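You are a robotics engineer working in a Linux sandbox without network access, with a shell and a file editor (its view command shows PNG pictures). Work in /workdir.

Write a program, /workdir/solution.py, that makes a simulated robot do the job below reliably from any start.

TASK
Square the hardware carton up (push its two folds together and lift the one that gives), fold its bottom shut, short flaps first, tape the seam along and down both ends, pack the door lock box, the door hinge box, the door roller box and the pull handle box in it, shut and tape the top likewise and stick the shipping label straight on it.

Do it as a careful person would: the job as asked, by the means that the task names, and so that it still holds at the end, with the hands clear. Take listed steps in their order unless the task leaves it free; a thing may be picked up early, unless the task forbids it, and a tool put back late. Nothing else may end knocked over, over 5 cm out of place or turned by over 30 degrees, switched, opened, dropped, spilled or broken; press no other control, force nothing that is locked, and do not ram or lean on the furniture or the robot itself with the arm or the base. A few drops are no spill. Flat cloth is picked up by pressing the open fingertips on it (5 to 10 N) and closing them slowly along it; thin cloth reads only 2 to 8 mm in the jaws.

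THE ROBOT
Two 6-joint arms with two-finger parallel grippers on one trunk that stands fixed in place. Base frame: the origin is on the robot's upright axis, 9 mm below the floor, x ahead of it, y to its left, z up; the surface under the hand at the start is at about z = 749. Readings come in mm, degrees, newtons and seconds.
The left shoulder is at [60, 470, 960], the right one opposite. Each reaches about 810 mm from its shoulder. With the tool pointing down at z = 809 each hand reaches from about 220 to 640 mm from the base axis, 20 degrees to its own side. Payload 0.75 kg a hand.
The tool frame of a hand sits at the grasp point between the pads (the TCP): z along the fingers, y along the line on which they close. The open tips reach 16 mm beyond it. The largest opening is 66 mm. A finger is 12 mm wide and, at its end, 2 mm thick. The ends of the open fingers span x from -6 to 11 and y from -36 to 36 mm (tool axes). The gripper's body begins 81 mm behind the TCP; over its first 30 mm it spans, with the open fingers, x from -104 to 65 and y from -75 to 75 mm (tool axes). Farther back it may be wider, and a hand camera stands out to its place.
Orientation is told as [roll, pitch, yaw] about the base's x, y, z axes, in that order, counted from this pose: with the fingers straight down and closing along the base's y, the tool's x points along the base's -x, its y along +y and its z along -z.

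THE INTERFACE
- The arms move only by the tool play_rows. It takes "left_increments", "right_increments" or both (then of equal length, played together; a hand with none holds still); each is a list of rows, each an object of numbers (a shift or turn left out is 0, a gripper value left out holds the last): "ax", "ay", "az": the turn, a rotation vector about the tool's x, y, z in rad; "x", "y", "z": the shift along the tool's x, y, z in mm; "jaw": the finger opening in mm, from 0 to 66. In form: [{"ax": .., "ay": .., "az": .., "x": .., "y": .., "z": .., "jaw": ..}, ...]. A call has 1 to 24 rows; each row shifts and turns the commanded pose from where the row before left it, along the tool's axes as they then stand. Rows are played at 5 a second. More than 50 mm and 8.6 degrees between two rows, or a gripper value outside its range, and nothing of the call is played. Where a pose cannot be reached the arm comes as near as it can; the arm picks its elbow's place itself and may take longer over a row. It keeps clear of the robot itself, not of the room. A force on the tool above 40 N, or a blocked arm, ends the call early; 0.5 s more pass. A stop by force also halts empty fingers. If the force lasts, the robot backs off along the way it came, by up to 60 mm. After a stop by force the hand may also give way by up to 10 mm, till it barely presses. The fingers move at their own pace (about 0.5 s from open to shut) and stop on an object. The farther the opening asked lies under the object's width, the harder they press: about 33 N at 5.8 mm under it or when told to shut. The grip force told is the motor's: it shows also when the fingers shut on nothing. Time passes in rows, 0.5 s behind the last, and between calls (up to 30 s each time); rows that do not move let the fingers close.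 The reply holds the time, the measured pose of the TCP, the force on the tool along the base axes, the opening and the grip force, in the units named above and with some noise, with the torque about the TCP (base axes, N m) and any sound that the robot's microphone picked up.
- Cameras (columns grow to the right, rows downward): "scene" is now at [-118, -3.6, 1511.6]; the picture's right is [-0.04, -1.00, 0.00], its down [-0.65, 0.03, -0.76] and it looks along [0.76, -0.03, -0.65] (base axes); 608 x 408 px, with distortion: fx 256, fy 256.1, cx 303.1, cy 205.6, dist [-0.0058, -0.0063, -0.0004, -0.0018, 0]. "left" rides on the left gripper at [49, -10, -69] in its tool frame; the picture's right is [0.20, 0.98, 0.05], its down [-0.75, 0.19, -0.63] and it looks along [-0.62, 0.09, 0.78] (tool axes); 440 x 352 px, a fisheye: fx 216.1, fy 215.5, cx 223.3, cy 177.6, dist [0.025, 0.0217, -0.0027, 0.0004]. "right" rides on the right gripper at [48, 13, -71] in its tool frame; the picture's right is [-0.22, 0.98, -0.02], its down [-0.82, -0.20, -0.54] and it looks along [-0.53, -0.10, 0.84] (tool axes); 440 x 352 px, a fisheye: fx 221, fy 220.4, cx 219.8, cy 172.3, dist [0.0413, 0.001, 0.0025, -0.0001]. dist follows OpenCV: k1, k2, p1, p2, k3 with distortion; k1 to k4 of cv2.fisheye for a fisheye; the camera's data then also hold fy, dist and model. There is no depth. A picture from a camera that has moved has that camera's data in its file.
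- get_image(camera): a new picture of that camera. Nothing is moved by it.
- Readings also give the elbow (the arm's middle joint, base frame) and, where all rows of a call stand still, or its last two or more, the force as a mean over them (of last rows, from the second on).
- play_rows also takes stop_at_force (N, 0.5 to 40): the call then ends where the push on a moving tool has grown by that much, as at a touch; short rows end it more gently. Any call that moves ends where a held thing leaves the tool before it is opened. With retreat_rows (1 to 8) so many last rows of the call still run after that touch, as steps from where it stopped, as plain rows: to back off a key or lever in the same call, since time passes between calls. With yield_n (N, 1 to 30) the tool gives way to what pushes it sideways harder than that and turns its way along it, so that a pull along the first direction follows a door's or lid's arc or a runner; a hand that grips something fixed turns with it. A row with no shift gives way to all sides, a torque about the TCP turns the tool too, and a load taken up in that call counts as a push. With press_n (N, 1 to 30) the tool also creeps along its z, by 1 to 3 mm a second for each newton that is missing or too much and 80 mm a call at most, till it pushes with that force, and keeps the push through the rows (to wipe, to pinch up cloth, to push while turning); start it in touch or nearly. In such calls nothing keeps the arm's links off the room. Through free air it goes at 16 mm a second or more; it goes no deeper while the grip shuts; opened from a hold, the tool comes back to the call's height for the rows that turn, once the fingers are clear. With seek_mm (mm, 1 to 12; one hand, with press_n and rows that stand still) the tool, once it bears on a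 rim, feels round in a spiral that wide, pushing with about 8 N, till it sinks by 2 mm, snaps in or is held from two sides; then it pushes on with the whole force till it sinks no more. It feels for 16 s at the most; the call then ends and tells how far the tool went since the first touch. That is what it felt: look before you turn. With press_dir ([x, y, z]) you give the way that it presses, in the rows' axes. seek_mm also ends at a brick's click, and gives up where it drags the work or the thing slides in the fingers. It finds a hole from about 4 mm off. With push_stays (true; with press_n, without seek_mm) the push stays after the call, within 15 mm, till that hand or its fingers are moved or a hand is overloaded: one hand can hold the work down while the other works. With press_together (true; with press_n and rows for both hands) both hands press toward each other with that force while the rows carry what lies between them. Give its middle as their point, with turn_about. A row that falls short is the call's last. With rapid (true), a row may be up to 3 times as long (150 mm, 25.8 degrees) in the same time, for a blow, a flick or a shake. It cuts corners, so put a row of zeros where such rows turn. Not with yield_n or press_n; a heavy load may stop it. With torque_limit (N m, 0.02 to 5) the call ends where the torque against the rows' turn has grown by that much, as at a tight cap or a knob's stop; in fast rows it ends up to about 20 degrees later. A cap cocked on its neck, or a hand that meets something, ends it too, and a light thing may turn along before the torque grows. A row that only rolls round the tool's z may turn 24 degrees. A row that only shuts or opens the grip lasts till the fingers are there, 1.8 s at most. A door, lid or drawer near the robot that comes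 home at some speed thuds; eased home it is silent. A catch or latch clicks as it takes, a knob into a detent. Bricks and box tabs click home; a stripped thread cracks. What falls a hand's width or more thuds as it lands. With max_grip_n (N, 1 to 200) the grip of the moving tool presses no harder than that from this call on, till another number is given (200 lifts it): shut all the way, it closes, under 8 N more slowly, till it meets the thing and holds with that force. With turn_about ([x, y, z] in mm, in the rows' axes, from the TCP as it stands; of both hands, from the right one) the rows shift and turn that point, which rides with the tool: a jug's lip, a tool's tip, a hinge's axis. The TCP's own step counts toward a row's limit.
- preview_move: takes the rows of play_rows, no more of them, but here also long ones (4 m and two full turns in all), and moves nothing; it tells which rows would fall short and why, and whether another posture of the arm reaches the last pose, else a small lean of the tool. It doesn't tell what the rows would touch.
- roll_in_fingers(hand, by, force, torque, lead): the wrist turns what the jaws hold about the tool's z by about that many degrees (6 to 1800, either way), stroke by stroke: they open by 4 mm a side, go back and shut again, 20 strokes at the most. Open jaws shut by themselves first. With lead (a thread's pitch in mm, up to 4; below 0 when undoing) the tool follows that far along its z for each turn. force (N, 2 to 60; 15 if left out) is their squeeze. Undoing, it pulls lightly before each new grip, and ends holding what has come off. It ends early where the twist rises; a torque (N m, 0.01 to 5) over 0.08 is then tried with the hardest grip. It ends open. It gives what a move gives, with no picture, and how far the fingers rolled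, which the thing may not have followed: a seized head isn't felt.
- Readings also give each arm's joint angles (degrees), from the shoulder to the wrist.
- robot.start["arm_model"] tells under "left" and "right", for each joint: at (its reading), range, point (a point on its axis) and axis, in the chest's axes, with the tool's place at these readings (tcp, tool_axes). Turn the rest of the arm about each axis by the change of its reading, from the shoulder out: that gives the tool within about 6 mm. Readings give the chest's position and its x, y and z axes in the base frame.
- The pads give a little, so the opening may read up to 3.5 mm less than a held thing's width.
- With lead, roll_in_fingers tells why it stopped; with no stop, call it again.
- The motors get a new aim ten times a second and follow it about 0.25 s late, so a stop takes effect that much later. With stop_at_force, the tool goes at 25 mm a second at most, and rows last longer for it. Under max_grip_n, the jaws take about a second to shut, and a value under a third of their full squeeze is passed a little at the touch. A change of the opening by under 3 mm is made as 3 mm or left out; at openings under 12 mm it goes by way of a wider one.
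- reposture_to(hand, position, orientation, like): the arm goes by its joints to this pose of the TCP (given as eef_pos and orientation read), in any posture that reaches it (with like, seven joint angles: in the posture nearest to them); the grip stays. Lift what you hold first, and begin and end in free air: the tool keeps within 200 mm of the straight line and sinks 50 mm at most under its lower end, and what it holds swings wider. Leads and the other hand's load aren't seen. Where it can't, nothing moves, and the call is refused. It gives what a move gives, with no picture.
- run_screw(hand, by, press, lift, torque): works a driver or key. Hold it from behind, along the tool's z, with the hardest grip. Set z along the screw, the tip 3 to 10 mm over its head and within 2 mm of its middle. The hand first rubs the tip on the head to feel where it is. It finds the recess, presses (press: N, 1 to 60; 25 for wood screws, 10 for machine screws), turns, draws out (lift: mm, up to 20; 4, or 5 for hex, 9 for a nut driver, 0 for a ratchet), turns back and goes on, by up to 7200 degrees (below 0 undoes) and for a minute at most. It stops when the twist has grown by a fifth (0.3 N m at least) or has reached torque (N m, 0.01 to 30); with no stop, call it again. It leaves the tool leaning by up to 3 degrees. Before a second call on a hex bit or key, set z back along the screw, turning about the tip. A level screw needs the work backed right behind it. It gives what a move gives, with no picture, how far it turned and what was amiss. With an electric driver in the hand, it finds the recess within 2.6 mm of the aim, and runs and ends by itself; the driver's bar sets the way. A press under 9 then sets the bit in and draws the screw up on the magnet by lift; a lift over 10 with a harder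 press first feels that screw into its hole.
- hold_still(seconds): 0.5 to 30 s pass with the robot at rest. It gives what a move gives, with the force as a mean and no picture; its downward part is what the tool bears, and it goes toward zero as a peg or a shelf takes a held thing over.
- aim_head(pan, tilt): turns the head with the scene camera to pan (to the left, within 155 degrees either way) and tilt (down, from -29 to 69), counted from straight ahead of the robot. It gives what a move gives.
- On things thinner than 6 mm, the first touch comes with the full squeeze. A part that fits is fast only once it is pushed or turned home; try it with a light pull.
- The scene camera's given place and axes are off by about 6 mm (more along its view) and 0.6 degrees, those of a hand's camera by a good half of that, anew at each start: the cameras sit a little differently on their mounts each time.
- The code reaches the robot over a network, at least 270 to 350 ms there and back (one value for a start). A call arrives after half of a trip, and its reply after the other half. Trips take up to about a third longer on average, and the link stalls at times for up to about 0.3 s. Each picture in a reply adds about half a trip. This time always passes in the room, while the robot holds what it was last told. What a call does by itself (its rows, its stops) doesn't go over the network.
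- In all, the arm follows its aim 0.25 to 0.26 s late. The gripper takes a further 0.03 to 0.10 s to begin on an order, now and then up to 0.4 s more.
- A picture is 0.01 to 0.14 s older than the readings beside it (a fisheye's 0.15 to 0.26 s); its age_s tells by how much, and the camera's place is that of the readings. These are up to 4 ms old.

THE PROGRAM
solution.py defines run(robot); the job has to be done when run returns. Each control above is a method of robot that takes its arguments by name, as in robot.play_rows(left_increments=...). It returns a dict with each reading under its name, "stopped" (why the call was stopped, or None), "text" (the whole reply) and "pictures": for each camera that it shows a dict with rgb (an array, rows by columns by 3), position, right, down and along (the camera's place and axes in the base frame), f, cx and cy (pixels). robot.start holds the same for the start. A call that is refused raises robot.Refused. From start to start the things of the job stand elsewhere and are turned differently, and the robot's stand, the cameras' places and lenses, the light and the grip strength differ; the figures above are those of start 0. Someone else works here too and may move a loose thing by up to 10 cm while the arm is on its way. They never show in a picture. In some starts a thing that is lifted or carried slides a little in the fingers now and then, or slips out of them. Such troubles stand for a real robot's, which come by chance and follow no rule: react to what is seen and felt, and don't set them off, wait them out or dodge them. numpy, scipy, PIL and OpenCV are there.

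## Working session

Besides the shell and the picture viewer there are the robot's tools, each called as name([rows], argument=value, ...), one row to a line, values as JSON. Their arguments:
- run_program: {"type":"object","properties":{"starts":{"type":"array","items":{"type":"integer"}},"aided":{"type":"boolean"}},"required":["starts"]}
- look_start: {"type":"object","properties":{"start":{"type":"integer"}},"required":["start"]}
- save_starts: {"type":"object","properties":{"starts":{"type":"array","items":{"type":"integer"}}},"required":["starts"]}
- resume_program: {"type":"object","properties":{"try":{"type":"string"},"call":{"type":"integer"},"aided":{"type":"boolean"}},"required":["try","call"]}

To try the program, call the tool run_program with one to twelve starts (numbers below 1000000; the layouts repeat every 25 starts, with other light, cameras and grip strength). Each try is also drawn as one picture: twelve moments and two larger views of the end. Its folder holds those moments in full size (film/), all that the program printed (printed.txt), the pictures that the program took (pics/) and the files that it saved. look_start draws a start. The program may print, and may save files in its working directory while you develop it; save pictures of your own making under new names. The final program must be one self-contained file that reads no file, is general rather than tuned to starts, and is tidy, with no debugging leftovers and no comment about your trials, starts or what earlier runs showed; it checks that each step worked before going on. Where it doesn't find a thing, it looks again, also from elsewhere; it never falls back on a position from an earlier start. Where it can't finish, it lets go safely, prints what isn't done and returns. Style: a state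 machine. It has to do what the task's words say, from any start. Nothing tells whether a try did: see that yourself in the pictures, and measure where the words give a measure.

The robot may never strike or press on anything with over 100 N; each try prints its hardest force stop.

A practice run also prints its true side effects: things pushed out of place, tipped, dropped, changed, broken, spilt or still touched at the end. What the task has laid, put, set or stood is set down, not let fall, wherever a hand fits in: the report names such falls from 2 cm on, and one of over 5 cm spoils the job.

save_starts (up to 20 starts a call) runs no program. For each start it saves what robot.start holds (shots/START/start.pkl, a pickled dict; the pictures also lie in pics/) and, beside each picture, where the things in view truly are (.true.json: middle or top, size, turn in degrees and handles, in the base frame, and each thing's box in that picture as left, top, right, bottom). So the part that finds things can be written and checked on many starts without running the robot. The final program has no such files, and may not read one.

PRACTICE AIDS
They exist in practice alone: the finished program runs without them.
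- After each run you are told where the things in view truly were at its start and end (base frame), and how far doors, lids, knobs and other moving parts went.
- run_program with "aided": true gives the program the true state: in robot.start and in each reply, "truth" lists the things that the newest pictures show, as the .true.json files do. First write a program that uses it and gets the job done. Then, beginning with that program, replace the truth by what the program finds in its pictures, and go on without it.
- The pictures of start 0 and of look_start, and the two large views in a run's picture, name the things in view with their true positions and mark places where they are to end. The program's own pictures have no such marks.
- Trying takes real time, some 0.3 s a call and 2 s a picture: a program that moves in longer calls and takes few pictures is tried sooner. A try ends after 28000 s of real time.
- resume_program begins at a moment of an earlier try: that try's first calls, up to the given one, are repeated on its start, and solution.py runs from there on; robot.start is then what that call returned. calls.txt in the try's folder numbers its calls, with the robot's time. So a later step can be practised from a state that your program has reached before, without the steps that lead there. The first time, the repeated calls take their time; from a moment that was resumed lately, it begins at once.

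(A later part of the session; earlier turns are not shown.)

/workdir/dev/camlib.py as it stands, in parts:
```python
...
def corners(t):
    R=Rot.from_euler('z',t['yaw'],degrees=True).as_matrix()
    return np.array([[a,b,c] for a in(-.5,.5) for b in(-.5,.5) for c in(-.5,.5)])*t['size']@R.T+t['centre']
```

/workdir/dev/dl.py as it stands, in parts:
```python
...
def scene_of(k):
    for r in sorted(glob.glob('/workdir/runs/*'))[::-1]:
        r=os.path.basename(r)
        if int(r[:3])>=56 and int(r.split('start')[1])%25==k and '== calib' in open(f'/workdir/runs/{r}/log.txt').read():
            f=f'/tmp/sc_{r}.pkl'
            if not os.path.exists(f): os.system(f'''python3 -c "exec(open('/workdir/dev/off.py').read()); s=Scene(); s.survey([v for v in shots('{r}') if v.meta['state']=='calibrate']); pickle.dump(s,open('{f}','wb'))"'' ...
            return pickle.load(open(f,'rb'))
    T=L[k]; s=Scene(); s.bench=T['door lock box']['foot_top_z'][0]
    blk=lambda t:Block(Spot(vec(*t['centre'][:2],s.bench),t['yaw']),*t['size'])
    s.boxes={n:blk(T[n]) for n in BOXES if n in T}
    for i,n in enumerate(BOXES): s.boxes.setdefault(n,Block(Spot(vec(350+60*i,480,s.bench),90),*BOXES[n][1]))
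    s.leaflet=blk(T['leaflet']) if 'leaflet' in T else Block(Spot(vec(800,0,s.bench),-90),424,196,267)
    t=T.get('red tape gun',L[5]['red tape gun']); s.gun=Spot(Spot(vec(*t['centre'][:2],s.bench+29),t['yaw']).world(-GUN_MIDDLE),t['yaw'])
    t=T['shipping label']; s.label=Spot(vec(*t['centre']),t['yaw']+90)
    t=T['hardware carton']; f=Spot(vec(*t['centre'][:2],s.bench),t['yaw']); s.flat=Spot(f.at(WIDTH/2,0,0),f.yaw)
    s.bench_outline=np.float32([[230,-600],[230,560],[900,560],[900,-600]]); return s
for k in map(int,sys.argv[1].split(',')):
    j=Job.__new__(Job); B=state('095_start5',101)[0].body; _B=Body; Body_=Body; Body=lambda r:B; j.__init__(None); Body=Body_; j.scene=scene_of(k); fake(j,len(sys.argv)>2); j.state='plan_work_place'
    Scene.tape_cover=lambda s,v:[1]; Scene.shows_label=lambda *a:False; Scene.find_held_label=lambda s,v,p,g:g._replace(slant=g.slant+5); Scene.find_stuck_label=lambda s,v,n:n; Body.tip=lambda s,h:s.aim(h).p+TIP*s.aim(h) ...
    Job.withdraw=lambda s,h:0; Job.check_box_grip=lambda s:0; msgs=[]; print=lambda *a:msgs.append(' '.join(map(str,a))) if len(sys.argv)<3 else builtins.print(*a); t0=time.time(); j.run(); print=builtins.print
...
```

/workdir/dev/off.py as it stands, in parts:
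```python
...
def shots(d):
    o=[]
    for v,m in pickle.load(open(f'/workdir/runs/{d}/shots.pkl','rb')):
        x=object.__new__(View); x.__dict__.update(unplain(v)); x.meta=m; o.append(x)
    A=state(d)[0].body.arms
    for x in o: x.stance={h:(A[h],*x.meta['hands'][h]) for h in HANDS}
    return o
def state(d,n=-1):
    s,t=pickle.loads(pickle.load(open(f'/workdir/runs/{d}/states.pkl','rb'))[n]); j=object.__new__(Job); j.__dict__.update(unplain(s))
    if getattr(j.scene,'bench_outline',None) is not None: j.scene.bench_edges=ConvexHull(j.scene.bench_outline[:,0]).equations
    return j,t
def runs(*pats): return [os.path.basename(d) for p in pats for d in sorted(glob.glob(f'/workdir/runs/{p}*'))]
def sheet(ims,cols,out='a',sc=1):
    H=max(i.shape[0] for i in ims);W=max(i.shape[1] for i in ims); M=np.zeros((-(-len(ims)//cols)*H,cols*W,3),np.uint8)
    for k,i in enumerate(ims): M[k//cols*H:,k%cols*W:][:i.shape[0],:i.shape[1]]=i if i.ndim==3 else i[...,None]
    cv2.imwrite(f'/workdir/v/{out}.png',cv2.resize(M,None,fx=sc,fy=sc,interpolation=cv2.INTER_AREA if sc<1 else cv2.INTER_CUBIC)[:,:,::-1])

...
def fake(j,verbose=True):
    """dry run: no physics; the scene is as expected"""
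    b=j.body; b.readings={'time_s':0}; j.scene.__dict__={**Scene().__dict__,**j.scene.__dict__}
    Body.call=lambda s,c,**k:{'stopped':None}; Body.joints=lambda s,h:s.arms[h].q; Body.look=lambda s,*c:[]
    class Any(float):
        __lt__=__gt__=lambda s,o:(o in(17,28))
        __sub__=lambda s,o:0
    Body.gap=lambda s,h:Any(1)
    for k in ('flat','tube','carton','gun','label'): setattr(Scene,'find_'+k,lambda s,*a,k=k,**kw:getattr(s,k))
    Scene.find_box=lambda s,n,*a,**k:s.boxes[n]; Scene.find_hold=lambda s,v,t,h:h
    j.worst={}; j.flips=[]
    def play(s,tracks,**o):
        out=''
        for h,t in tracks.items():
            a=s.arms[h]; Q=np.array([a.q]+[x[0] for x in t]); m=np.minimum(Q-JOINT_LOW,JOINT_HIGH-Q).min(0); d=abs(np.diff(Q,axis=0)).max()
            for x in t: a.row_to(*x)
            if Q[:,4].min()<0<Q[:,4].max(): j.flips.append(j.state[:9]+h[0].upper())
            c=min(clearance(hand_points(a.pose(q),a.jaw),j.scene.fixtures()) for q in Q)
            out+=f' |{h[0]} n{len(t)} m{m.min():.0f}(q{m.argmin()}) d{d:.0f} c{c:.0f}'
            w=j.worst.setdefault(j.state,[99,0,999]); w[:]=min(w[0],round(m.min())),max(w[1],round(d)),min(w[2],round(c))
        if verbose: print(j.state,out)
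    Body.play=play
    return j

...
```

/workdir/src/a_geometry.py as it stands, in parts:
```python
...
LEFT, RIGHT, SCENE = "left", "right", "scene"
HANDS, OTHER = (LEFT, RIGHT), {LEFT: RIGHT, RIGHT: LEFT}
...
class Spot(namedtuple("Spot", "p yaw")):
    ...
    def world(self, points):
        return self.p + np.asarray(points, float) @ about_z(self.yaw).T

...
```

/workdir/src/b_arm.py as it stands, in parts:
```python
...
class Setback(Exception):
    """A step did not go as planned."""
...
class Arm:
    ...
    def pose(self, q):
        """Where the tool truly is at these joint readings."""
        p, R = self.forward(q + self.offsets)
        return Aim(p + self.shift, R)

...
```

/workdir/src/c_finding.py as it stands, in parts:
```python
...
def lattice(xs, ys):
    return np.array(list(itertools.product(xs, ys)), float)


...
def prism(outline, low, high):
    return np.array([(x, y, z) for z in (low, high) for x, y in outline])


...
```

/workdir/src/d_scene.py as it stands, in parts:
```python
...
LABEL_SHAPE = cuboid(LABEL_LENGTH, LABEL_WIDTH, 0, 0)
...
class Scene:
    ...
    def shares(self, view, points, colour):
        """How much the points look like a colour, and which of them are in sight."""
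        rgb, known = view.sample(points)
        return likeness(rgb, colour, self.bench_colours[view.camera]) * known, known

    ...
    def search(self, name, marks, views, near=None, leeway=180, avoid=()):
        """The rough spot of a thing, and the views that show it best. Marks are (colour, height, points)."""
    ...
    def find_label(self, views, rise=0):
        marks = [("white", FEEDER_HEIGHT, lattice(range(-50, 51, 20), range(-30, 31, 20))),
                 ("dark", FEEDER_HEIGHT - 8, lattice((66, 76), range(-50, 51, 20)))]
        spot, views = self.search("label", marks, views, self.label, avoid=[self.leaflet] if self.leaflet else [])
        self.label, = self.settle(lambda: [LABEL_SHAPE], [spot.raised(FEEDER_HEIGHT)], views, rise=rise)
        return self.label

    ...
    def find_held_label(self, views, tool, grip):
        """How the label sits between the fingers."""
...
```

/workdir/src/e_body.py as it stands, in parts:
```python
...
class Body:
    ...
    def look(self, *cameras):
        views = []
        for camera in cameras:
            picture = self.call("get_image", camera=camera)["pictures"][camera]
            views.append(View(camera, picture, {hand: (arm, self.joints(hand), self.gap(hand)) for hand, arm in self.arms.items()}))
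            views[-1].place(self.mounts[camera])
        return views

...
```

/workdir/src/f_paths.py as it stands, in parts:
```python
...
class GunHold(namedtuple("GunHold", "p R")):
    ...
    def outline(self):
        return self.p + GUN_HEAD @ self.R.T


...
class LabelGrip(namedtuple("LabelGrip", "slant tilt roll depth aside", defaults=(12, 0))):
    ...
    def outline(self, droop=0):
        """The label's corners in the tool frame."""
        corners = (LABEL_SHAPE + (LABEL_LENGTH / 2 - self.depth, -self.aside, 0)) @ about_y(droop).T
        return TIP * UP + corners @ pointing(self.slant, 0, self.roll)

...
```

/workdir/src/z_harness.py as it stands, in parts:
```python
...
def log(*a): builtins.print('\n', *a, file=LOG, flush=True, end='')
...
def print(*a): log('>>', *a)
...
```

```bash
cd /workdir && grep -H "{held" runs/10[2-9]*/log.txt | cut -c1-200; cat > /tmp/t.py <<'E'
exec(open('/workdir/dev/off.py').read())
import re
ims=[]
for r in runs('10[5-9]'):
    L=open(f'runs/{r}/log.txt').read(); m=re.search(r'\(slr(\d+)\) +\{held',L)
    if not m: continue
    V=shots(r)[int(m[1]):][:3]; n=int(re.search(r'== aim_label @(\d+)',L)[1]); j,t=state(r,n); a,q,g=V[0].stance[RIGHT]; tool=a.pose(q)
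    grip=j.scene.find_held_label(V[:2],tool,j.label_grip)
    C=grip.outline(5)[:4]; P=np.array([C[0]+(C[1]-C[0])*u+(C[2]-C[0])*w for u in np.linspace(.1,.9,6) for w in np.linspace(.3,.9,6)])@tool.R.T+tool.p
    print(r,j.scene.agreement,[(round(float(j.scene.shares(v,P,'white')[0].mean()),2),round(float(j.scene.shares(v,P,'white')[1].mean()),2)) for v in V])
    ims+=[V[0].rgb[28:380,84:524],V[1].rgb,V[2].rgb]
sheet(ims[:12],6,sc=.53)
E
python3 /tmp/t.py
```

```text
runs/105_start28/log.txt: #571 |l 377,73,1047  (slr215)  {held 22,38,90,10,1 agr0.88}  {carton -1,0 0° s0 85,86,85,93}
runs/105_start37/log.txt: #417 |l 371,79,1037  (slr171)  {held 36,46,90,11,0 agr0.64}  {carton 0,0 1° s0 85,86,85,93}
runs/109_start20/log.txt: #408 |l 370,83,1046  (slr162)  {held 40,46,90,13,-1 agr0.65}  {carton 0,-1 0° s0 86,83,85,97}
runs/109_start25/log.txt: #477 |l 351,118,1050  (slr189)  {held 40,46,90,15,0 agr0.74}  {carton -1,-2 0° s0 86,86,86,95}
runs/109_start26/log.txt: #381 |l 353,89,1048  (slr148)  {held 26,38,90,13,1 agr0.92}  {carton -2,-1 0° s0 86,82,85,85}
105_start28 0.8751425871003488 [(0.63, 0.92), (0.86, 1.0), (0.46, 0.5)]
105_start37 0.6446886446886447 [(0.7, 0.92), (0.76, 1.0), (0.25, 0.33)]
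109_start20 0.6507825740205363 [(0.9, 0.92), (0.65, 1.0), (0.19, 0.33)]
109_start25 0.7370676646345143 [(0.71, 0.83), (0.83, 1.0), (0.22, 0.25)]
109_start26 0.9215735948753212 [(0.8, 0.86), (0.98, 1.0), (0.33, 0.33)]
```

View /workdir/v/a.png

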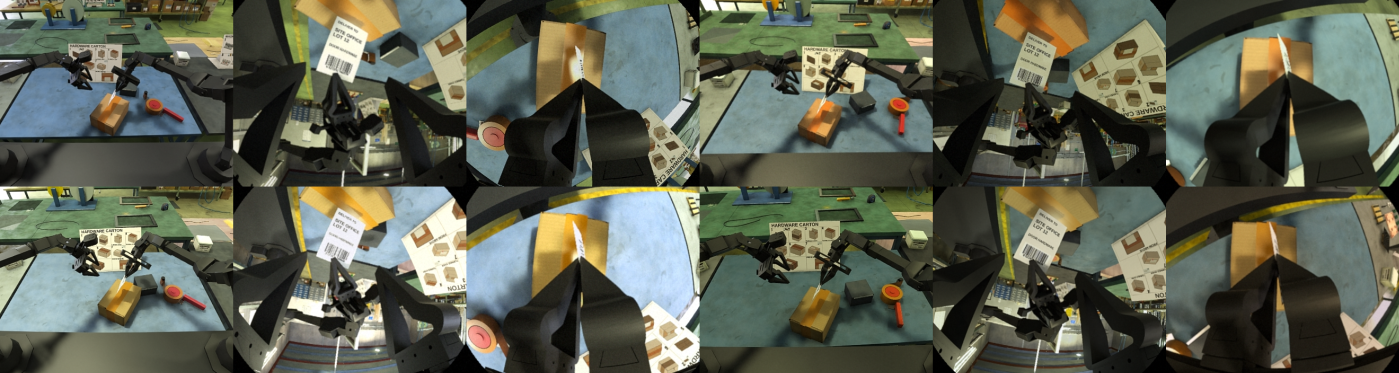

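```bash
cd /workdir && ./ed d <<'E'
    def shows_label(self, views, spot):
        face = spot.world(prism(lattice(range(-48, 49, 12), range(-30, 31, 12)), 0, 0))
=>
    def shows_label(self, views, corners):
        face = corners[0] + lattice(np.linspace(0.1, 0.9, 6), np.linspace(0.1, 0.9, 9)) @ (corners[1:3] - corners[0])
====
        if self.agreement < 0.6:
            raise Setback("the label is not between the fingers")
        return grip._replace(slant
=>
        return grip._replace(slant
====
not self.shows_label(views, label):
=>
not self.shows_label(views, label.world(LABEL_SHAPE)):
E
./ed g <<'E'
        views = body.look(SCENE, *HANDS)
        grip = self.label_grip = scene.find_held_label(views[:2], body.pose(RIGHT), grip)
        if scene.agreement < 0.6 or scene.shows_label(views[:1], scene.label):
            scene.find_label(views[:1])
            print("The label has stayed on the feeder.")
=>
        views, tool = body.look(SCENE, *HANDS), body.pose(RIGHT)
        grip = self.label_grip = scene.find_held_label(views[:2], tool, grip)
        if scene.shows_label(views[:1], scene.label.world(LABEL_SHAPE)) or not scene.shows_label(views[1:2], tool.p + grip.outline() @ tool.R.T):
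            print("The label has not come off the feeder.")
E
sed -i 's/Scene.shows_label=lambda \*a:False/Scene.shows_label=lambda s,v,c:c[:,2].max()>860/' dev/dl.py
(python3 dev/dl.py 0,1,2,3,4,5,6,7,8,9,10,11,12 > /tmp/a.txt 2>&1 &  python3 dev/dl.py 13,14,15,16,17,18,19,20,21,22,23,24 > /tmp/b.txt 2>&1; wait); cat /tmp/a.txt /tmp/b.txt | cut -c1-260
```

```text
Traceback (most recent call last):
  File "/workdir/dev/dl.py", line 23, in <module>
    Job.withdraw=lambda s,h:0; Job.check_box_grip=lambda s:0; msgs=[]; print=lambda *a:msgs.append(' '.join(map(str,a))) if len(sys.argv)<3 else builtins.print(*a); t0=time.time(); j.run(); print=builtins.print
                                                                                                                                                                                     ~~~~~^^
  File "/workdir/src/g_job.py", line 40, in run
    self.step()
    ~~~~~~~~~^^
  File "/workdir/src/g_job.py", line 47, in step
    self.state = getattr(self, state)()
                 ~~~~~~~~~~~~~~~~~~~~^^
  File "/workdir/src/g_job.py", line 496, in tape
    legs, snaps = Taping(carton, self.hold), body.sounds["snap"]
                                             ^^^^^^^^^^^
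AttributeError: 'Body' object has no attribute 'sounds'. Did you mean: 'mounts'?
Traceback (most recent call last):
  File "/workdir/dev/dl.py", line 21, in <module>
    j=Job.__new__(Job); B=state('095_start5',101)[0].body; _B=Body; Body_=Body; Body=lambda r:B; j.__init__(None); Body=Body_; j.scene=scene_of(k); fake(j,len(sys.argv)>2); j.state='plan_work_place'
                                                                                                                                       ~~~~~~~~^^^
  File "/workdir/dev/dl.py", line 18, in scene_of
    t=T['hardware carton']; f=Spot(vec(*t['centre'][:2],s.bench),t['yaw']); s.flat=Spot(f.at(WIDTH/2,0,0),f.yaw)
      ~^^^^^^^^^^^^^^^^^^^
KeyError: 'hardware carton'
```

```bash
cd /workdir && python3 - <<'E'
import re
s=open('dev/off.py').read().replace("b=j.body; b.readings={'time_s':0};","b=j.body; b.readings={'time_s':0}; b.sounds=Counter();"); open('dev/off.py','w').write(s)
s=open('dev/dl.py').read().replace("s.bench_outline=np.float32([[230,-600],[230,560],[900,560],[900,-600]]); return s","s.bench_edges=ConvexHull([[230,-600],[230,560],[900,560],[900,-600]]).equations; return s").replace("t=T['hardware carton'];","t=T.get('hardware carton',L[5]['hardware carton']);")
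open('dev/dl.py','w').write(s)
E
ls -d runs/* | awk -F'[/_]' '$2>=56{print $3}' | sed 's/start//' | awk '{print $1%25}' | sort -n | uniq | paste -sd' '
rm -f /tmp/sc_*.pkl
(python3 dev/dl.py 0,1,2,3,4,5,6,7,8,9,10,11,12 > /tmp/a.txt 2>&1 &  python3 dev/dl.py 13,14,15,16,17,18,19,20,21,22,23,24 > /tmp/b.txt 2>&1; wait); cat /tmp/a.txt /tmp/b.txt | cut -c1-260
```

```text
0 1 2 3 4 5 6 8 10 12 15 17 18 20 21 22 23 24
0 344,25 -28 ['430,60,-134'] slide5 park2 pack4 (40, 46, 90) 0 {} [] 32s
1 380,-20 -35 ['470,0,-110'] slide1 park1 pack4 (25, 38, 90) 0 {'square': [0, 8, 9], 'stand_up': [0, 12, 19], 'tape': [0, 10, 61]} [] 11s
Traceback (most recent call last):
  File "<string>", line 1, in <module>
    exec(open('/workdir/dev/off.py').read()); s=Scene(); s.survey([v for v in shots('057_start2') if v.meta['state']=='calibrate']); pickle.dump(s,open('/tmp/sc_057_start2.pkl','wb'))
                                                                              ~~~~~^^^^^^^^^^^^^^
  File "<string>", line 11, in shots
  File "<string>", line 16, in state
AttributeError: 'Job' object has no attribute 'scene'
Traceback (most recent call last):
  File "/workdir/dev/dl.py", line 21, in <module>
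    j=Job.__new__(Job); B=state('095_start5',101)[0].body; _B=Body; Body_=Body; Body=lambda r:B; j.__init__(None); Body=Body_; j.scene=scene_of(k); fake(j,len(sys.argv)>2); j.state='plan_work_place'
                                                                                                                                       ~~~~~~~~^^^
  File "/workdir/dev/dl.py", line 10, in scene_of
    return pickle.load(open(f,'rb'))
                       ~~~~^^^^^^^^
FileNotFoundError: [Errno 2] No such file or directory: '/tmp/sc_057_start2.pkl'
Traceback (most recent call last):
  File "/workdir/dev/dl.py", line 21, in <module>
    j=Job.__new__(Job); B=state('095_start5',101)[0].body; _B=Body; Body_=Body; Body=lambda r:B; j.__init__(None); Body=Body_; j.scene=scene_of(k); fake(j,len(sys.argv)>2); j.state='plan_work_place'
                                                                                                                                       ~~~~~~~~^^^
  File "/workdir/dev/dl.py", line 18, in scene_of
    t=T.get('hardware carton',L[5]['hardware carton']); f=Spot(vec(*t['centre'][:2],s.bench),t['yaw']); s.flat=Spot(f.at(WIDTH/2,0,0),f.yaw)
                              ~~~~^^^^^^^^^^^^^^^^^^^
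KeyError: 'hardware carton'
```

```bash
cd /workdir && sed -i 's/int(r\[:3\])>=56/int(r[:3])>=80/' dev/dl.py && ./mk away
```

```text
(no output)
```

run_program(starts=[52,57,59,61,63,64,66,69], aided=true)

```text
start 52: the program ran to its end; ended at 1224 s after 517 calls; force stops 0; side effects: none; picture: runs/117_start52/film.png
truly, at the start (base frame, mm): hardware carton middle [334.0, -81.0, 742.0], turned -70.0 degrees; door lock box middle [576.0, 182.0, 759.0], turned 140.0 degrees; hardware carton inside top [292.0, -96.0, 819.0], turned -70.0 degrees; door hinge box middle [625.0, 70.0, 756.0], turned -6.0 degrees; door roller box middle [448.0, 276.0, 761.0], turned -110.0 degrees; pull handle box middle [367.0, 143.0, 755.0], turned 104.0 degrees; shipping label middle [567.0, -304.0, 815.0], turned -91.0 degrees; hardware carton back wall middle [385.0, -222.0, 751.0], turned to 178.0 degrees (shut 90.0, open 0.0); hardware carton back bottom flap middle [302.0, -252.0, 751.0], turned to 0.0 degrees (shut 90.0, open 0.0); hardware carton back top flap middle [469.0, -191.0, 751.0], turned to 0.0 degrees (shut 90.0, open 0.0); hardware carton left wall middle [324.0, -53.0, 748.0], turned to 2.0 degrees (shut 90.0, open 0.0); hardware carton front bottom flap middle [250.0, -111.0, 742.0], turned to 0.0 degrees (shut 90.0, open 0.0); hardware carton front top flap middle [417.0, -51.0, 742.0], turned to 0.0 degrees (shut 90.0, open 0.0); hardware carton left bottom flap middle [244.0, -82.0, 748.0], turned to 0.0 degrees (shut 90.0, open 0.0); hardware carton left top flap middle [403.0, -24.0, 748.0], turned to 0.0 degrees (shut 90.0, open 0.0); label feeder middle [593.0, -304.0, 778.0], turned -91.0 degrees
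truly, at the end (base frame, mm): hardware carton middle [326.0, -79.0, 792.0], turned 150.0 degrees; hardware carton inside top [364.0, -12.0, 748.0], turned 150.0 degrees; shipping label middle [567.0, -304.0, 815.0], turned -91.0 degrees; red tape gun middle [361.0, -509.0, 769.0], turned 3.0 degrees; label feeder middle [593.0, -304.0, 778.0], turned -91.0 degrees; hardware carton front top flap middle [345.0, -46.0, 843.0], turned to 90.1 degrees (shut 90.0, open 0.0); hardware carton left top flap middle [423.0, -47.0, 839.0], turned to 90.0 degrees (shut 90.0, open 0.0); hardware carton back wall middle [402.0, 55.0, 792.0], turned to 90.5 degrees (shut 90.0, open 0.0); hardware carton left wall middle [456.0, -66.0, 792.0], turned to 89.5 degrees (shut 90.0, open 0.0); hardware carton right top flap middle [305.0, 23.0, 839.0], turned to 90.0 degrees (shut 90.0, open 0.0); hardware carton back top flap middle [383.0, 22.0, 843.0], turned to 90.3 degrees (shut 90.0, open 0.0)
truly, parts that move: hardware carton back wall turns from 90 (shut) to 0 (open) degrees: 178 at the start, 49.7 to 178 on the way, 90.5 at the end; hardware carton back bottom flap turns from 90 (shut) to 0 (open) degrees: 0 at the start, -1.3 to 90.3 on the way, 90 at the end; hardware carton back top flap turns from 90 (shut) to 0 (open) degrees: 0 at the start, -46.7 to 90.3 on the way, 90.3 at the end; hardware carton left wall turns from 90 (shut) to 0 (open) degrees: 2 at the start, 2 to 130.3 on the way, 89.5 at the end; hardware carton front bottom flap turns from 90 (shut) to 0 (open) degrees: 0 at the start, -0.9 to 90.3 on the way, 90 at the end; hardware carton front top flap turns from 90 (shut) to 0 (open) degrees: 0 at the start, -50.7 to 90.3 on the way, 90.1 at the end;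 hardware carton left bottom flap turns from 90 (shut) to 0 (open) degrees: 0 at the start, 0 to 101.1 on the way, 89.7 at the end; hardware carton left top flap turns from 90 (shut) to 0 (open) degrees: 0 at the start, 0 to 138.4 on the way, 90 at the end

start 57: the program ran to its end; ended at 1102 s after 488 calls; force stops 0; side effects: none; picture: runs/117_start57/film.png
truly, at the start (base frame, mm): door lock box middle [693.0, 240.0, 769.0], turned 177.0 degrees; hardware carton inside top [354.0, 15.0, 828.0], turned -87.0 degrees; door hinge box middle [576.0, 241.0, 765.0], turned 81.0 degrees; door roller box middle [345.0, 280.0, 770.0], turned -104.0 degrees; pull handle box middle [482.0, 303.0, 764.0], turned 116.0 degrees; shipping label middle [639.0, -331.0, 825.0], turned -88.0 degrees; hardware carton back wall middle [406.0, -132.0, 760.0], turned to 178.0 degrees (shut 90.0, open 0.0); hardware carton back bottom flap middle [317.0, -136.0, 760.0], turned to 0.0 degrees (shut 90.0, open 0.0); hardware carton back top flap middle [494.0, -128.0, 760.0], turned to 0.0 degrees (shut 90.0, open 0.0); hardware carton front bottom flap middle [310.0, 13.0, 751.0], turned to 0.0 degrees (shut 90.0, open 0.0); hardware carton left wall middle [397.0, 48.0, 758.0], turned to 2.0 degrees (shut 90.0, open 0.0); hardware carton front top flap middle [487.0, 22.0, 751.0], turned to 0.0 degrees (shut 90.0, open 0.0); hardware carton left bottom flap middle [312.0, 44.0, 758.0], turned to 0.0 degrees (shut 90.0, open 0.0); hardware carton left top flap middle [482.0, 52.0, 758.0], turned to 0.0 degrees (shut 90.0, open 0.0); label feeder middle [665.0, -330.0, 787.0], turned -88.0 degrees; red tape gun middle [588.0, -495.0, 779.0], turned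 12.0 degrees
truly, at the end (base frame, mm): hardware carton middle [330.0, -82.0, 802.0], turned 151.0 degrees; shipping label middle [639.0, -331.0, 825.0], turned -88.0 degrees; red tape gun middle [598.0, -495.0, 779.0], turned 12.0 degrees; label feeder middle [665.0, -330.0, 787.0], turned -88.0 degrees; hardware carton front top flap middle [348.0, -49.0, 853.0], turned to 90.1 degrees (shut 90.0, open 0.0); hardware carton left top flap middle [427.0, -48.0, 849.0], turned to 90.0 degrees (shut 90.0, open 0.0); hardware carton left wall middle [460.0, -66.0, 802.0], turned to 89.8 degrees (shut 90.0, open 0.0); hardware carton back wall middle [404.0, 53.0, 802.0], turned to 90.2 degrees (shut 90.0, open 0.0); hardware carton back top flap middle [385.0, 19.0, 852.0], turned to 90.3 degrees (shut 90.0, open 0.0); hardware carton right top flap middle [307.0, 18.0, 849.0], turned to 90.0 degrees (shut 90.0, open 0.0)
truly, parts that move: hardware carton back wall turns from 90 (shut) to 0 (open) degrees: 178 at the start, 45 to 178 on the way, 90.2 at the end; hardware carton back bottom flap turns from 90 (shut) to 0 (open) degrees: 0 at the start, -1.3 to 90.3 on the way, 90 at the end; hardware carton back top flap turns from 90 (shut) to 0 (open) degrees: 0 at the start, -49.4 to 90.3 on the way, 90.3 at the end; hardware carton front bottom flap turns from 90 (shut) to 0 (open) degrees: 0 at the start, -1.5 to 90.3 on the way, 90 at the end; hardware carton left wall turns from 90 (shut) to 0 (open) degrees: 2 at the start, 2 to 135 on the way, 89.8 at the end; hardware carton front top flap turns from 90 (shut) to 0 (open) degrees: 0 at the start, -51.2 to 90.3 on the way, 90.1 at the end; hardware carton left bottom flap turns from 90 (shut) to 0 (open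) degrees: 0 at the start, 0 to 105.4 on the way, 89.7 at the end; hardware carton left top flap turns from 90 (shut) to 0 (open) degrees: 0 at the start, 0 to 139.3 on the way, 90 at the end

start 59: the program did not end by itself; ended at 676 s after 301 calls; force stops 0; side effects: none; picture: runs/117_start59/film.png
truly, at the start (base frame, mm): hardware carton middle [482.0, 33.0, 735.0], turned -101.0 degrees; door lock box middle [600.0, 368.0, 752.0], turned -75.0 degrees; hardware carton inside top [438.0, 41.0, 811.0], turned -101.0 degrees; door hinge box middle [379.0, 249.0, 749.0], turned -155.0 degrees; door roller box middle [252.0, 121.0, 753.0], turned 102.0 degrees; pull handle box middle [374.0, 407.0, 748.0], turned -94.0 degrees; shipping label middle [374.0, -277.0, 808.0], turned -106.0 degrees; hardware carton back bottom flap middle [365.0, -97.0, 744.0], turned to 0.0 degrees (shut 90.0, open 0.0); hardware carton back wall middle [452.0, -114.0, 744.0], turned to 178.0 degrees (shut 90.0, open 0.0); hardware carton front bottom flap middle [394.0, 50.0, 735.0], turned to 0.0 degrees (shut 90.0, open 0.0); hardware carton left bottom flap middle [404.0, 79.0, 741.0], turned to 0.0 degrees (shut 90.0, open 0.0); hardware carton left wall middle [487.0, 62.0, 741.0], turned to 2.0 degrees (shut 90.0, open 0.0); label feeder middle [399.0, -284.0, 770.0], turned -106.0 degrees; hardware carton back top flap middle [539.0, -132.0, 744.0], turned to 0.0 degrees (shut 90.0, open 0.0); hardware carton front top flap middle [569.0, 15.0, 735.0], turned to 0.0 degrees (shut 90.0, open 0.0); hardware carton left top flap middle [571.0, 46.0, 741.0], turned to 0.0 degrees (shut 90.0, open 0.0)
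truly, at the end (base frame, mm): hardware carton middle [374.0, -54.0, 785.0], turned 158.0 degrees; door lock box middle [385.0, 65.0, 759.0], turned -21.0 degrees; door hinge box middle [364.0, -3.0, 755.0], turned 160.0 degrees; door roller box middle [364.0, -2.0, 791.0], turned 158.0 degrees; pull handle box middle [387.0, 65.0, 793.0], turned -20.0 degrees; shipping label middle [374.0, -277.0, 808.0], turned -106.0 degrees; hardware carton front top flap middle [367.0, -71.0, 869.0], turned to -28.4 degrees (shut 90.0, open 0.0); hardware carton right top flap middle [301.0, 58.0, 870.0], turned to 0.2 degrees (shut 90.0, open 0.0); hardware carton back top flap middle [431.0, 106.0, 870.0], turned to -25.5 degrees (shut 90.0, open 0.0); hardware carton right wall middle [301.0, 58.0, 785.0], turned to 87.4 degrees (shut 90.0, open 0.0); hardware carton back wall middle [425.0, 91.0, 785.0], turned to 92.6 degrees (shut 90.0, open 0.0); hardware carton left top flap middle [511.0, -26.0, 868.0], turned to -19.9 degrees (shut 90.0, open 0.0); hardware carton right bottom flap middle [337.0, 45.0, 738.0], turned to 89.7 degrees (shut 90.0, open 0.0); label feeder middle [399.0, -284.0, 770.0], turned -106.0 degrees; hardware carton left wall middle [499.0, -21.0, 785.0], turned to 87.4 degrees (shut 90.0, open 0.0); hardware carton left bottom flap middle [463.0, -9.0, 738.0], turned to 89.7 degrees (shut 90.0, open 0.0)
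truly, parts that move: hardware carton back bottom flap turns from 90 (shut) to 0 (open) degrees: 0 at the start, -1.1 to 90.3 on the way, 90.1 at the end; hardware carton back wall turns from 90 (shut) to 0 (open) degrees: 178 at the start, 45 to 178 on the way, 92.6 at the end; hardware carton front bottom flap turns from 90 (shut) to 0 (open) degrees: 0 at the start, 0 to 90.3 on the way, 90.1 at the end; hardware carton left bottom flap turns from 90 (shut) to 0 (open) degrees: 0 at the start, 0 to 102.7 on the way, 89.7 at the end; hardware carton left wall turns from 90 (shut) to 0 (open) degrees: 2 at the start, 2 to 135 on the way, 87.4 at the end; hardware carton back top flap turns from 90 (shut) to 0 (open) degrees: 0 at the start, -47.9 to 6.5 on the way, -25.5 at the end; hardware carton front top flap turns from 90 (shut) to 0 (open) degrees: 0 at the start, -52.8 to 1.2 on the way, -28.4 at the end; hardware carton left top flap turns from 90 (shut) to 0 (open) degrees: 0 at the start, -35.8 to 0 on the way, -19.9 at the end

start 61: the program ran to its end; ended at 889 s after 394 calls; force stops 0; side effects: none; picture: runs/117_start61/film.png
truly, at the start (base frame, mm): hardware carton middle [365.0, 53.0, 746.0], turned -58.0 degrees; door lock box middle [466.0, 315.0, 761.0], turned 66.0 degrees; hardware carton inside top [327.0, 29.0, 822.0], turned -58.0 degrees; door hinge box middle [262.0, 170.0, 758.0], turned -8.0 degrees; door roller box middle [557.0, 298.0, 762.0], turned 58.0 degrees; pull handle box middle [559.0, 150.0, 757.0], turned 18.0 degrees; shipping label middle [590.0, -265.0, 819.0], turned -65.0 degrees; hardware carton left top flap middle [421.0, 123.0, 752.0], turned to 0.0 degrees (shut 90.0,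 open 0.0); hardware carton left wall middle [349.0, 78.0, 752.0], turned to 2.0 degrees (shut 90.0, open 0.0); hardware carton front top flap middle [441.0, 100.0, 746.0], turned to 0.0 degrees (shut 90.0, open 0.0); hardware carton left bottom flap middle [277.0, 33.0, 752.0], turned to 0.0 degrees (shut 90.0, open 0.0); hardware carton front bottom flap middle [290.0, 6.0, 746.0], turned to 0.0 degrees (shut 90.0, open 0.0); hardware carton back bottom flap middle [369.0, -122.0, 755.0], turned to 0.0 degrees (shut 90.0, open 0.0); hardware carton back wall middle [445.0, -74.0, 755.0], turned to 178.0 degrees (shut 90.0, open 0.0); hardware carton back top flap middle [520.0, -27.0, 755.0], turned to 0.0 degrees (shut 90.0, open 0.0)
truly, at the end (base frame, mm): hardware carton middle [352.0, -79.0, 796.0], turned 148.0 degrees; hardware carton inside top [393.0, -14.0, 752.0], turned 148.0 degrees; shipping label middle [376.0, -36.0, 849.0], turned -121.0 degrees; red tape gun middle [444.0, -478.0, 773.0], turned -54.0 degrees; label feeder middle [614.0, -254.0, 781.0], turned -65.0 degrees; hardware carton front top flap middle [373.0, -47.0, 847.0], turned to 90.3 degrees (shut 90.0, open 0.0); hardware carton left top flap middle [448.0, -50.0, 843.0], turned to 90.0 degrees (shut 90.0, open 0.0); hardware carton left wall middle [481.0, -69.0, 796.0], turned to 87.6 degrees (shut 90.0, open 0.0); hardware carton right top flap middle [333.0, 25.0, 843.0], turned to 89.9 degrees (shut 90.0, open 0.0); hardware carton back wall middle [429.0, 54.0, 796.0], turned to 92.4 degrees (shut 90.0, open 0.0); hardware carton right wall middle [300.0, 44.0, 796.0], turned to 87.6 degrees (shut 90.0, open 0.0)
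truly, parts that move: hardware carton left top flap turns from 90 (shut) to 0 (open) degrees: 0 at the start, 0 to 145.3 on the way, 90 at the end; hardware carton left wall turns from 90 (shut) to 0 (open) degrees: 2 at the start, 2 to 134.9 on the way, 87.6 at the end; hardware carton front top flap turns from 90 (shut) to 0 (open) degrees: 0 at the start, -51.4 to 90.3 on the way, 90.3 at the end; hardware carton left bottom flap turns from 90 (shut) to 0 (open) degrees: 0 at the start, 0 to 103 on the way, 89.7 at the end; hardware carton front bottom flap turns from 90 (shut) to 0 (open) degrees: 0 at the start, 0 to 90.3 on the way, 90 at the end; hardware carton back bottom flap turns from 90 (shut) to 0 (open) degrees: 0 at the start, -1.4 to 90.3 on the way, 90.2 at the end; hardware carton back wall turns from 90 (shut) to 0 (open) degrees: 178 at the start, 45.1 to 178 on the way, 92.4 at the end; hardware carton back top flap turns from 90 (shut) to 0 (open) degrees: 0 at the start, -52 to 90.3 on the way, 90.2 at the end

start 63: the program ran to its end; ended at 1104 s after 490 calls; force stops 0; side effects: none; picture: runs/117_start63/film.png
truly, at the start (base frame, mm): door lock box middle [640.0, 269.0, 767.0], turned -22.0 degrees; hardware carton inside top [412.0, 33.0, 828.0], turned -99.0 degrees; door hinge box middle [646.0, 86.0, 764.0], turned -88.0 degrees; door roller box middle [470.0, 232.0, 768.0], turned -98.0 degrees; pull handle box middle [317.0, 213.0, 763.0], turned 124.0 degrees; shipping label middle [586.0, -340.0, 824.0], turned -86.0 degrees; hardware carton back bottom flap middle [345.0, -108.0, 760.0], turned to 0.0 degrees (shut 90.0, open 0.0); hardware carton back wall middle [432.0, -122.0, 760.0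], turned to 178.0 degrees (shut 90.0, open 0.0); hardware carton front bottom flap middle [369.0, 40.0, 751.0], turned to 0.0 degrees (shut 90.0, open 0.0); hardware carton left bottom flap middle [378.0, 69.0, 758.0], turned to 0.0 degrees (shut 90.0, open 0.0); hardware carton left wall middle [461.0, 55.0, 758.0], turned to 2.0 degrees (shut 90.0, open 0.0); hardware carton back top flap middle [520.0, -137.0, 760.0], turned to 0.0 degrees (shut 90.0, open 0.0); hardware carton front top flap middle [544.0, 11.0, 751.0], turned to 0.0 degrees (shut 90.0, open 0.0); hardware carton left top flap middle [545.0, 41.0, 758.0], turned to 0.0 degrees (shut 90.0, open 0.0); label feeder middle [612.0, -338.0, 787.0], turned -86.0 degrees
truly, at the end (base frame, mm): hardware carton middle [351.0, -71.0, 802.0], turned 153.0 degrees; hardware carton inside top [386.0, -3.0, 757.0], turned 153.0 degrees; shipping label middle [586.0, -340.0, 824.0], turned -86.0 degrees; red tape gun middle [498.0, -498.0, 778.0], turned -52.0 degrees; label feeder middle [612.0, -338.0, 787.0], turned -86.0 degrees; hardware carton back wall middle [416.0, 68.0, 802.0], turned to 92.2 degrees (shut 90.0, open 0.0); hardware carton front top flap middle [369.0, -37.0, 852.0], turned to 90.1 degrees (shut 90.0, open 0.0); hardware carton back top flap middle [399.0, 34.0, 852.0], turned to 90.2 degrees (shut 90.0, open 0.0); hardware carton right top flap middle [323.0, 31.0, 848.0], turned to 89.9 degrees (shut 90.0, open 0.0); hardware carton right wall middle [289.0, 47.0, 802.0], turned to 87.8 degrees (shut 90.0, open 0.0); hardware carton left top flap middle [444.0, -34.0, 848.0], turned to 89.9 degrees (shut 90.0, open 0.0)
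truly, parts that move: hardware carton back bottom flap turns from 90 (shut) to 0 (open) degrees: 0 at the start, -1.6 to 90.3 on the way, 90.1 at the end; hardware carton back wall turns from 90 (shut) to 0 (open) degrees: 178 at the start, 45 to 178 on the way, 92.2 at the end; hardware carton front bottom flap turns from 90 (shut) to 0 (open) degrees: 0 at the start, 0 to 90.3 on the way, 90.2 at the end; hardware carton left bottom flap turns from 90 (shut) to 0 (open) degrees: 0 at the start, 0 to 100.6 on the way, 89.7 at the end; hardware carton left wall turns from 90 (shut) to 0 (open) degrees: 2 at the start, 2 to 135 on the way, 87.8 at the end; hardware carton back top flap turns from 90 (shut) to 0 (open) degrees: 0 at the start, -48.4 to 90.3 on the way, 90.2 at the end; hardware carton front top flap turns from 90 (shut) to 0 (open) degrees: 0 at the start, -52.4 to 90.3 on the way, 90.1 at the end; hardware carton left top flap turns from 90 (shut) to 0 (open) degrees: 0 at the start, 0 to 145.9 on the way, 89.9 at the end

start 64: the program did not end by itself; ended at 917 s after 434 calls; force stops 0; side effects: hp carton right top is still touched; picture: runs/117_start64/film.png
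truly, at the start (base frame, mm): hardware carton middle [389.0, 129.0, 747.0], turned -86.0 degrees; door lock box middle [673.0, 380.0, 765.0], turned -101.0 degrees; hardware carton inside top [345.0, 126.0, 824.0], turned -86.0 degrees; door hinge box middle [380.0, 326.0, 762.0], turned 84.0 degrees; door roller box middle [310.0, 403.0, 766.0], turned -126.0 degrees; pull handle box middle [612.0, 161.0, 761.0], turned -146.0 degrees; shipping label middle [582.0, -216.0, 821.0], turned -84.0 degrees; hardware carton back bottom flap middle [312.0, -27.0, 757.0], turned to 0.0 degrees (shut 90.0, open 0.0); hardware carton back wall middle [400.0, -20.0, 757.0], turned to 178.0 degrees (shut 90.0, open 0.0); hardware carton back top flap middle [489.0, -14.0, 757.0], turned to 0.0 degrees (shut 90.0, open 0.0); hardware carton front bottom flap middle [301.0, 123.0, 747.0], turned to 0.0 degrees (shut 90.0, open 0.0); hardware carton left bottom flap middle [302.0, 153.0, 754.0], turned to 0.0 degrees (shut 90.0, open 0.0); hardware carton left wall middle [387.0, 159.0, 754.0], turned to 2.0 degrees (shut 90.0, open 0.0); hardware carton front top flap middle [478.0, 136.0, 747.0], turned to 0.0 degrees (shut 90.0, open 0.0); hardware carton left top flap middle [472.0, 165.0, 754.0], turned to 0.0 degrees (shut 90.0, open 0.0); label feeder middle [608.0, -213.0, 783.0], turned -84.0 degrees
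truly, at the end (base frame, mm): hardware carton middle [337.0, -67.0, 803.0], turned 152.0 degrees; door lock box middle [360.0, 45.0, 773.0], turned 155.0 degrees; door roller box middle [331.0, -15.0, 808.0], turned 152.0 degrees; pull handle box middle [367.0, 47.0, 806.0], turned 154.0 degrees; shipping label middle [582.0, -216.0, 821.0], turned -84.0 degrees; hardware carton right top flap middle [310.0, 36.0, 844.0], turned to 95.1 degrees (shut 90.0, open 0.0); hardware carton right wall middle [275.0, 52.0, 801.0], turned to 87.6 degrees (shut 90.0, open 0.0); hardware carton back top flap middle [412.0, 88.0, 883.0], turned to -24.7 degrees (shut 90.0, open 0.0); hardware carton back wall middle [403.0, 71.0, 798.0], turned to 92.4 degrees (shut 90.0, open 0.0); hardware carton front top flap middle [329.0, -82.0, 887.0], turned to -30.8 degrees (shut 90.0, open 0.0); hardware carton left top flap middle [431.0, -30.0, 850.0], turned to 85.8 degrees (shut 90.0, open 0.0); hardware carton left bottom flap middle [430.0, -32.0, 754.0], turned to 89.6 degrees (shut 90.0, open 0.0); label feeder middle [608.0, -213.0, 783.0], turned -84.0 degrees; red tape gun middle [446.0, -423.0, 775.0], turned -16.0 degrees
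truly, parts that move: hardware carton back bottom flap turns from 90 (shut) to 0 (open) degrees: 0 at the start, -2.5 to 90.1 on the way, 88.1 at the end; hardware carton back wall turns from 90 (shut) to 0 (open) degrees: 178 at the start, 45 to 178 on the way, 92.4 at the end; hardware carton back top flap turns from 90 (shut) to 0 (open) degrees: 0 at the start, -47.3 to 5.4 on the way, -24.7 at the end; hardware carton front bottom flap turns from 90 (shut) to 0 (open) degrees: 0 at the start, -1.2 to 90.3 on the way, 88 at the end; hardware carton left bottom flap turns from 90 (shut) to 0 (open) degrees: 0 at the start, 0 to 104.6 on the way, 89.6 at the end; hardware carton left wall turns from 90 (shut) to 0 (open) degrees: 2 at the start, 2 to 135 on the way, 87.6 at the end; hardware carton front top flap turns from 90 (shut) to 0 (open) degrees: 0 at the start, -57.5 to 3.4 on the way, -30.8 at the end; hardware carton left top flap turns from 90 (shut) to 0 (open) degrees: 0 at the start, 0 to 143.5 on the way, 85.8 at the end

start 66: the program ran to its end; ended at 1004 s after 438 calls; force stops 1, the hardest at 40 N; side effects: none; picture: runs/117_start66/film.png
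truly, at the start (base frame, mm): hardware carton middle [384.0, 85.0, 737.0], turned -112.0 degrees; door lock box middle [504.0, 335.0, 754.0], turned 42.0 degrees; hardware carton inside top [343.0, 102.0, 813.0], turned -112.0 degrees; door hinge box middle [644.0, 256.0, 751.0], turned -153.0 degrees; door roller box middle [352.0, 406.0, 755.0], turned -172.0 degrees; pull handle box middle [337.0, 298.0, 750.0], turned -109.0 degrees; shipping label middle [459.0, -271.0, 810.0], turned -87.0 degrees; hardware carton back bottom flap middle [246.0, -20.0, 746.0], turned to 0.0 degrees (shut 90.0, open 0.0); hardware carton back wall middle [328.0, -54.0, 746.0], turned to 178.0 degrees (shut 90.0, open 0.0); hardware carton front bottom flap middle [302.0, 119.0, 737.0], turned to 0.0 degrees (shut 90.0, open 0.0); hardware carton back top flap middle [410.0, -87.0, 746.0], turned to 0.0 degrees (shut 90.0, open 0.0); hardware carton left bottom flap middle [317.0, 145.0, 743.0], turned to 0.0 degrees (shut 90.0, open 0.0); hardware carton left wall middle [396.0, 113.0, 743.0], turned to 2.0 degrees (shut 90.0, open 0.0); hardware carton front top flap middle [467.0, 52.0, 737.0], turned to 0.0 degrees (shut 90.0, open 0.0); hardware carton left top flap middle [474.0, 81.0, 743.0], turned to 0.0 degrees (shut 90.0, open 0.0); label feeder middle [485.0, -270.0, 772.0], turned -87.0 degrees
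truly, at the end (base frame, mm): hardware carton middle [350.0, -50.0, 787.0], turned 147.0 degrees; hardware carton inside top [392.0, 14.0, 743.0], turned 147.0 degrees; shipping label middle [372.0, -12.0, 840.0], turned -123.0 degrees; red tape gun middle [386.0, -433.0, 764.0], turned 15.0 degrees; label feeder middle [485.0, -270.0, 772.0], turned -87.0 degrees; hardware carton right top flap middle [333.0, 55.0, 834.0], turned to 89.9 degrees (shut 90.0, open 0.0); hardware carton right wall middle [300.0, 75.0, 787.0], turned to 87.6 degrees (shut 90.0, open 0.0); hardware carton back wall middle [429.0, 82.0, 787.0], turned to 92.4 degrees (shut 90.0, open 0.0); hardware carton back top flap middle [408.0, 50.0, 838.0], turned to 90.2 degrees (shut 90.0, open 0.0)
truly, parts that move: hardware carton back bottom flap turns from 90 (shut) to 0 (open) degrees: 0 at the start, -0.2 to 90.3 on the way, 90 at the end; hardware carton back wall turns from 90 (shut) to 0 (open) degrees: 178 at the start, 45 to 178 on the way, 92.4 at the end; hardware carton front bottom flap turns from 90 (shut) to 0 (open) degrees: 0 at the start, 0 to 90.3 on the way, 90 at the end; hardware carton back top flap turns from 90 (shut) to 0 (open) degrees: 0 at the start, -49.3 to 90.3 on the way, 90.2 at the end; hardware carton left bottom flap turns from 90 (shut) to 0 (open) degrees: 0 at the start, 0 to 105.1 on the way, 89.7 at the end; hardware carton left wall turns from 90 (shut) to 0 (open) degrees: 2 at the start, 2 to 135 on the way, 87.6 at the end; hardware carton front top flap turns from 90 (shut) to 0 (open) degrees: 0 at the start, -53.2 to 90.3 on the way, 90.3 at the end; hardware carton left top flap turns from 90 (shut) to 0 (open) degrees: 0 at the start, 0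 to 146.3 on the way, 90 at the end

start 69: the program did not end by itself; ended at 581 s after 263 calls; force stops 0; side effects: hp carton front top is still touched; picture: runs/117_start69/film.png
truly, at the start (base frame, mm): door lock box middle [630.0, 218.0, 762.0], turned -163.0 degrees; hardware carton inside top [455.0, 45.0, 823.0], turned -106.0 degrees; door hinge box middle [448.0, 242.0, 759.0], turned 114.0 degrees; door roller box middle [602.0, 334.0, 763.0], turned 137.0 degrees; pull handle box middle [491.0, 377.0, 758.0], turned -136.0 degrees; shipping label middle [565.0, -292.0, 819.0], turned -124.0 degrees; hardware carton back bottom flap middle [371.0, -87.0, 755.0], turned to 0.0 degrees (shut 90.0, open 0.0); hardware carton back wall middle [456.0, -112.0, 755.0], turned to 178.0 degrees (shut 90.0, open 0.0); hardware carton front bottom flap middle [412.0, 57.0, 746.0], turned to 0.0 degrees (shut 90.0, open 0.0); hardware carton left bottom flap middle [424.0, 85.0, 753.0], turned to 0.0 degrees (shut 90.0, open 0.0); hardware carton back top flap middle [542.0, -136.0, 755.0], turned to 0.0 degrees (shut 90.0, open 0.0); hardware carton left wall middle [506.0, 61.0, 753.0], turned to 2.0 degrees (shut 90.0, open 0.0); hardware carton front top flap middle [583.0, 8.0, 746.0], turned to 0.0 degrees (shut 90.0, open 0.0); hardware carton left top flap middle [587.0, 38.0, 753.0], turned to 0.0 degrees (shut 90.0, open 0.0); label feeder middle [586.0, -307.0, 782.0], turned -124.0 degrees
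truly, at the end (base frame, mm): hardware carton middle [352.0, -93.0, 848.0], turned 150.0 degrees; door lock box middle [367.0, 423.0, 762.0], turned 136.0 degrees; hardware carton inside top [380.0, -45.0, 779.0], turned 150.0 degrees; door hinge box middle [448.0, 242.0, 759.0], turned 114.0 degrees; door roller box middle [602.0, 334.0, 763.0], turned 137.0 degrees; pull handle box middle [491.0, 377.0, 758.0], turned -136.0 degrees; shipping label middle [565.0, -292.0, 819.0], turned -124.0 degrees; hardware carton front top flap middle [352.0, -95.0, 928.0], turned to -52.6 degrees (shut 90.0, open 0.0); hardware carton back top flap middle [444.0, 77.0, 861.0], turned to -36.0 degrees (shut 90.0, open 0.0); hardware carton right top flap middle [309.0, 50.0, 899.0], turned to -0.0 degrees (shut 90.0, open 0.0); hardware carton left top flap middle [493.0, -57.0, 899.0], turned to 0.0 degrees (shut 90.0, open 0.0); hardware carton back wall middle [419.0, 34.0, 793.0], turned to 92.6 degrees (shut 90.0, open 0.0); hardware carton front bottom flap middle [361.0, -78.0, 787.0], turned to 90.1 degrees (shut 90.0, open 0.0); hardware carton right wall middle [293.0, 24.0, 820.0], turned to 87.4 degrees (shut 90.0, open 0.0); hardware carton left wall middle [478.0, -84.0, 820.0], turned to 87.4 degrees (shut 90.0, open 0.0); hardware carton back bottom flap middle [392.0, -13.0, 759.0], turned to 90.1 degrees (shut 90.0, open 0.0)
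truly, parts that move: hardware carton back bottom flap turns from 90 (shut) to 0 (open) degrees: 0 at the start, -1.1 to 90.3 on the way, 90.1 at the end; hardware carton back wall turns from 90 (shut) to 0 (open) degrees: 178 at the start, 45.2 to 178 on the way, 92.6 at the end; hardware carton front bottom flap turns from 90 (shut) to 0 (open) degrees: 0 at the start, -1.5 to 90.3 on the way, 90.1 at the end; hardware carton left bottom flap turns from 90 (shut) to 0 (open) degrees: 0 at the start, 0 to 108.2 on the way, 89.8 at the end; hardware carton back top flap turns from 90 (shut) to 0 (open) degrees: 0 at the start, -57.2 to 2.9 on the way, -36 at the end; hardware carton left wall turns from 90 (shut) to 0 (open) degrees: 2 at the start, 2 to 134.8 on the way, 87.4 at the end; hardware carton front top flap turns from 90 (shut) to 0 (open) degrees: 0 at the start, -99.9 to 5.6 on the way, -52.6 at the end; hardware carton left top flap turns from 90 (shut) to 0 (open) degrees: 0 at the start, 0 to 0 on the way, 0 at the end
```

```bash
cd /workdir; for s in 59 64 69; do ls runs/117_start$s | paste -sd' '; tail -3 runs/117_start$s/printed.txt | cut -c1-300; tail -3 runs/117_start$s/log.txt | cut -c1-200; echo; done; for s in 52 57 61 63 66; do echo $s; grep -h ">>\s\|== end" runs/117_start$s/log.txt | grep -v "#" | cut -c1-130 | uniq -c; done; free -m; df -h /workdir | tail -1; du -sh runs
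```

```text
calls.txt film film.png log.txt pics printed.txt solution.py
 #297 |l 252,81,901 |r 455,7,934 f-14,-9,0  C 400,19,785 y158 w87   lt=-20  [lock 385,65,759 y-21 t0]  [hinge 364,-3,755 y160 t4]  [roller 364,-2,791 y158 t4]  [handle 387,65,793 y-20 t0]
 == fold_short_flaps @297 t=671
 #298 |l 276,164,964 |r 282,-121,962  (slr126)

calls.txt film film.png log.txt pics printed.txt solution.py
 #431 |l 315,30,840 e-2,1,-2 f-6,8,9 |r 476,-31,835   rt=104
 #433 |l 318,30,846 |r 501,-40,902 e-1,3,-2   rt=95
 == fold_long_flaps @433 t=913

calls.txt film film.png log.txt pics printed.txt solution.py
 #253 |l 293,111,971 |r 286,-167,972  (slr115)  {carton 4,-1 3° s0 -2,7,9,-33}
 #257 |l 416,27,959 f-13,13,-4 |r 342,-100,958  (slr118)  {carton 4,-3 2° s0 -13,6,9,-32}
 #261 |l 459,97,857 e15,19,-7 |r 312,-158,855 e0,-5,-9  C 401,-4,834 y150 w87 up0,43,-38   bt=-36

52
      3  >> No one strip covers the seam and both ends; taping again.
      1  >> Not done: shut and tape the top; stick on the label
      1  == end t=1221 cpu=51
57
      1  >> Setback in fold_short_flaps: stopped in row 24 (right hand): the held thing left the tool; the commanded pose is now the measu
      3  >> No one strip covers the seam and both ends; taping again.
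      1  >> Not done: shut and tape the top; stick on the label
      1  == end t=1099 cpu=48
61
      1  >> The label is 0.0 degrees off the seam's line.
      1  >> The job is done.
      1  == end t=885 cpu=52
63
      1  >> Setback in make_room: reposture_to was refused: it found no way there; nothing moved
      1  >> Setback in make_room: left hand out of reach, approached as far as the arm can: row 2 (row 2: the arm can't take that pose fro
      3  >> No one strip covers the seam and both ends; taping again.
      1  >> Not done: shut and tape the top; stick on the label
      1  == end t=1100 cpu=48
66
      1  >> Setback in make_room: stopped in row 8 (left hand): the force on the tool passed its limit at 40 N (the readings are from afte
      1  >> The label is 0.6 degrees off the seam's line.
      1  >> The job is done.
      1  == end t=1001 cpu=65
               total        used        free      shared  buff/cache   available
Mem:            3983         394        3295          13         526        3589
Swap:              0           0           0
/dev/vda        252G  6.3G   75G   8% /
4.8G	runs
```

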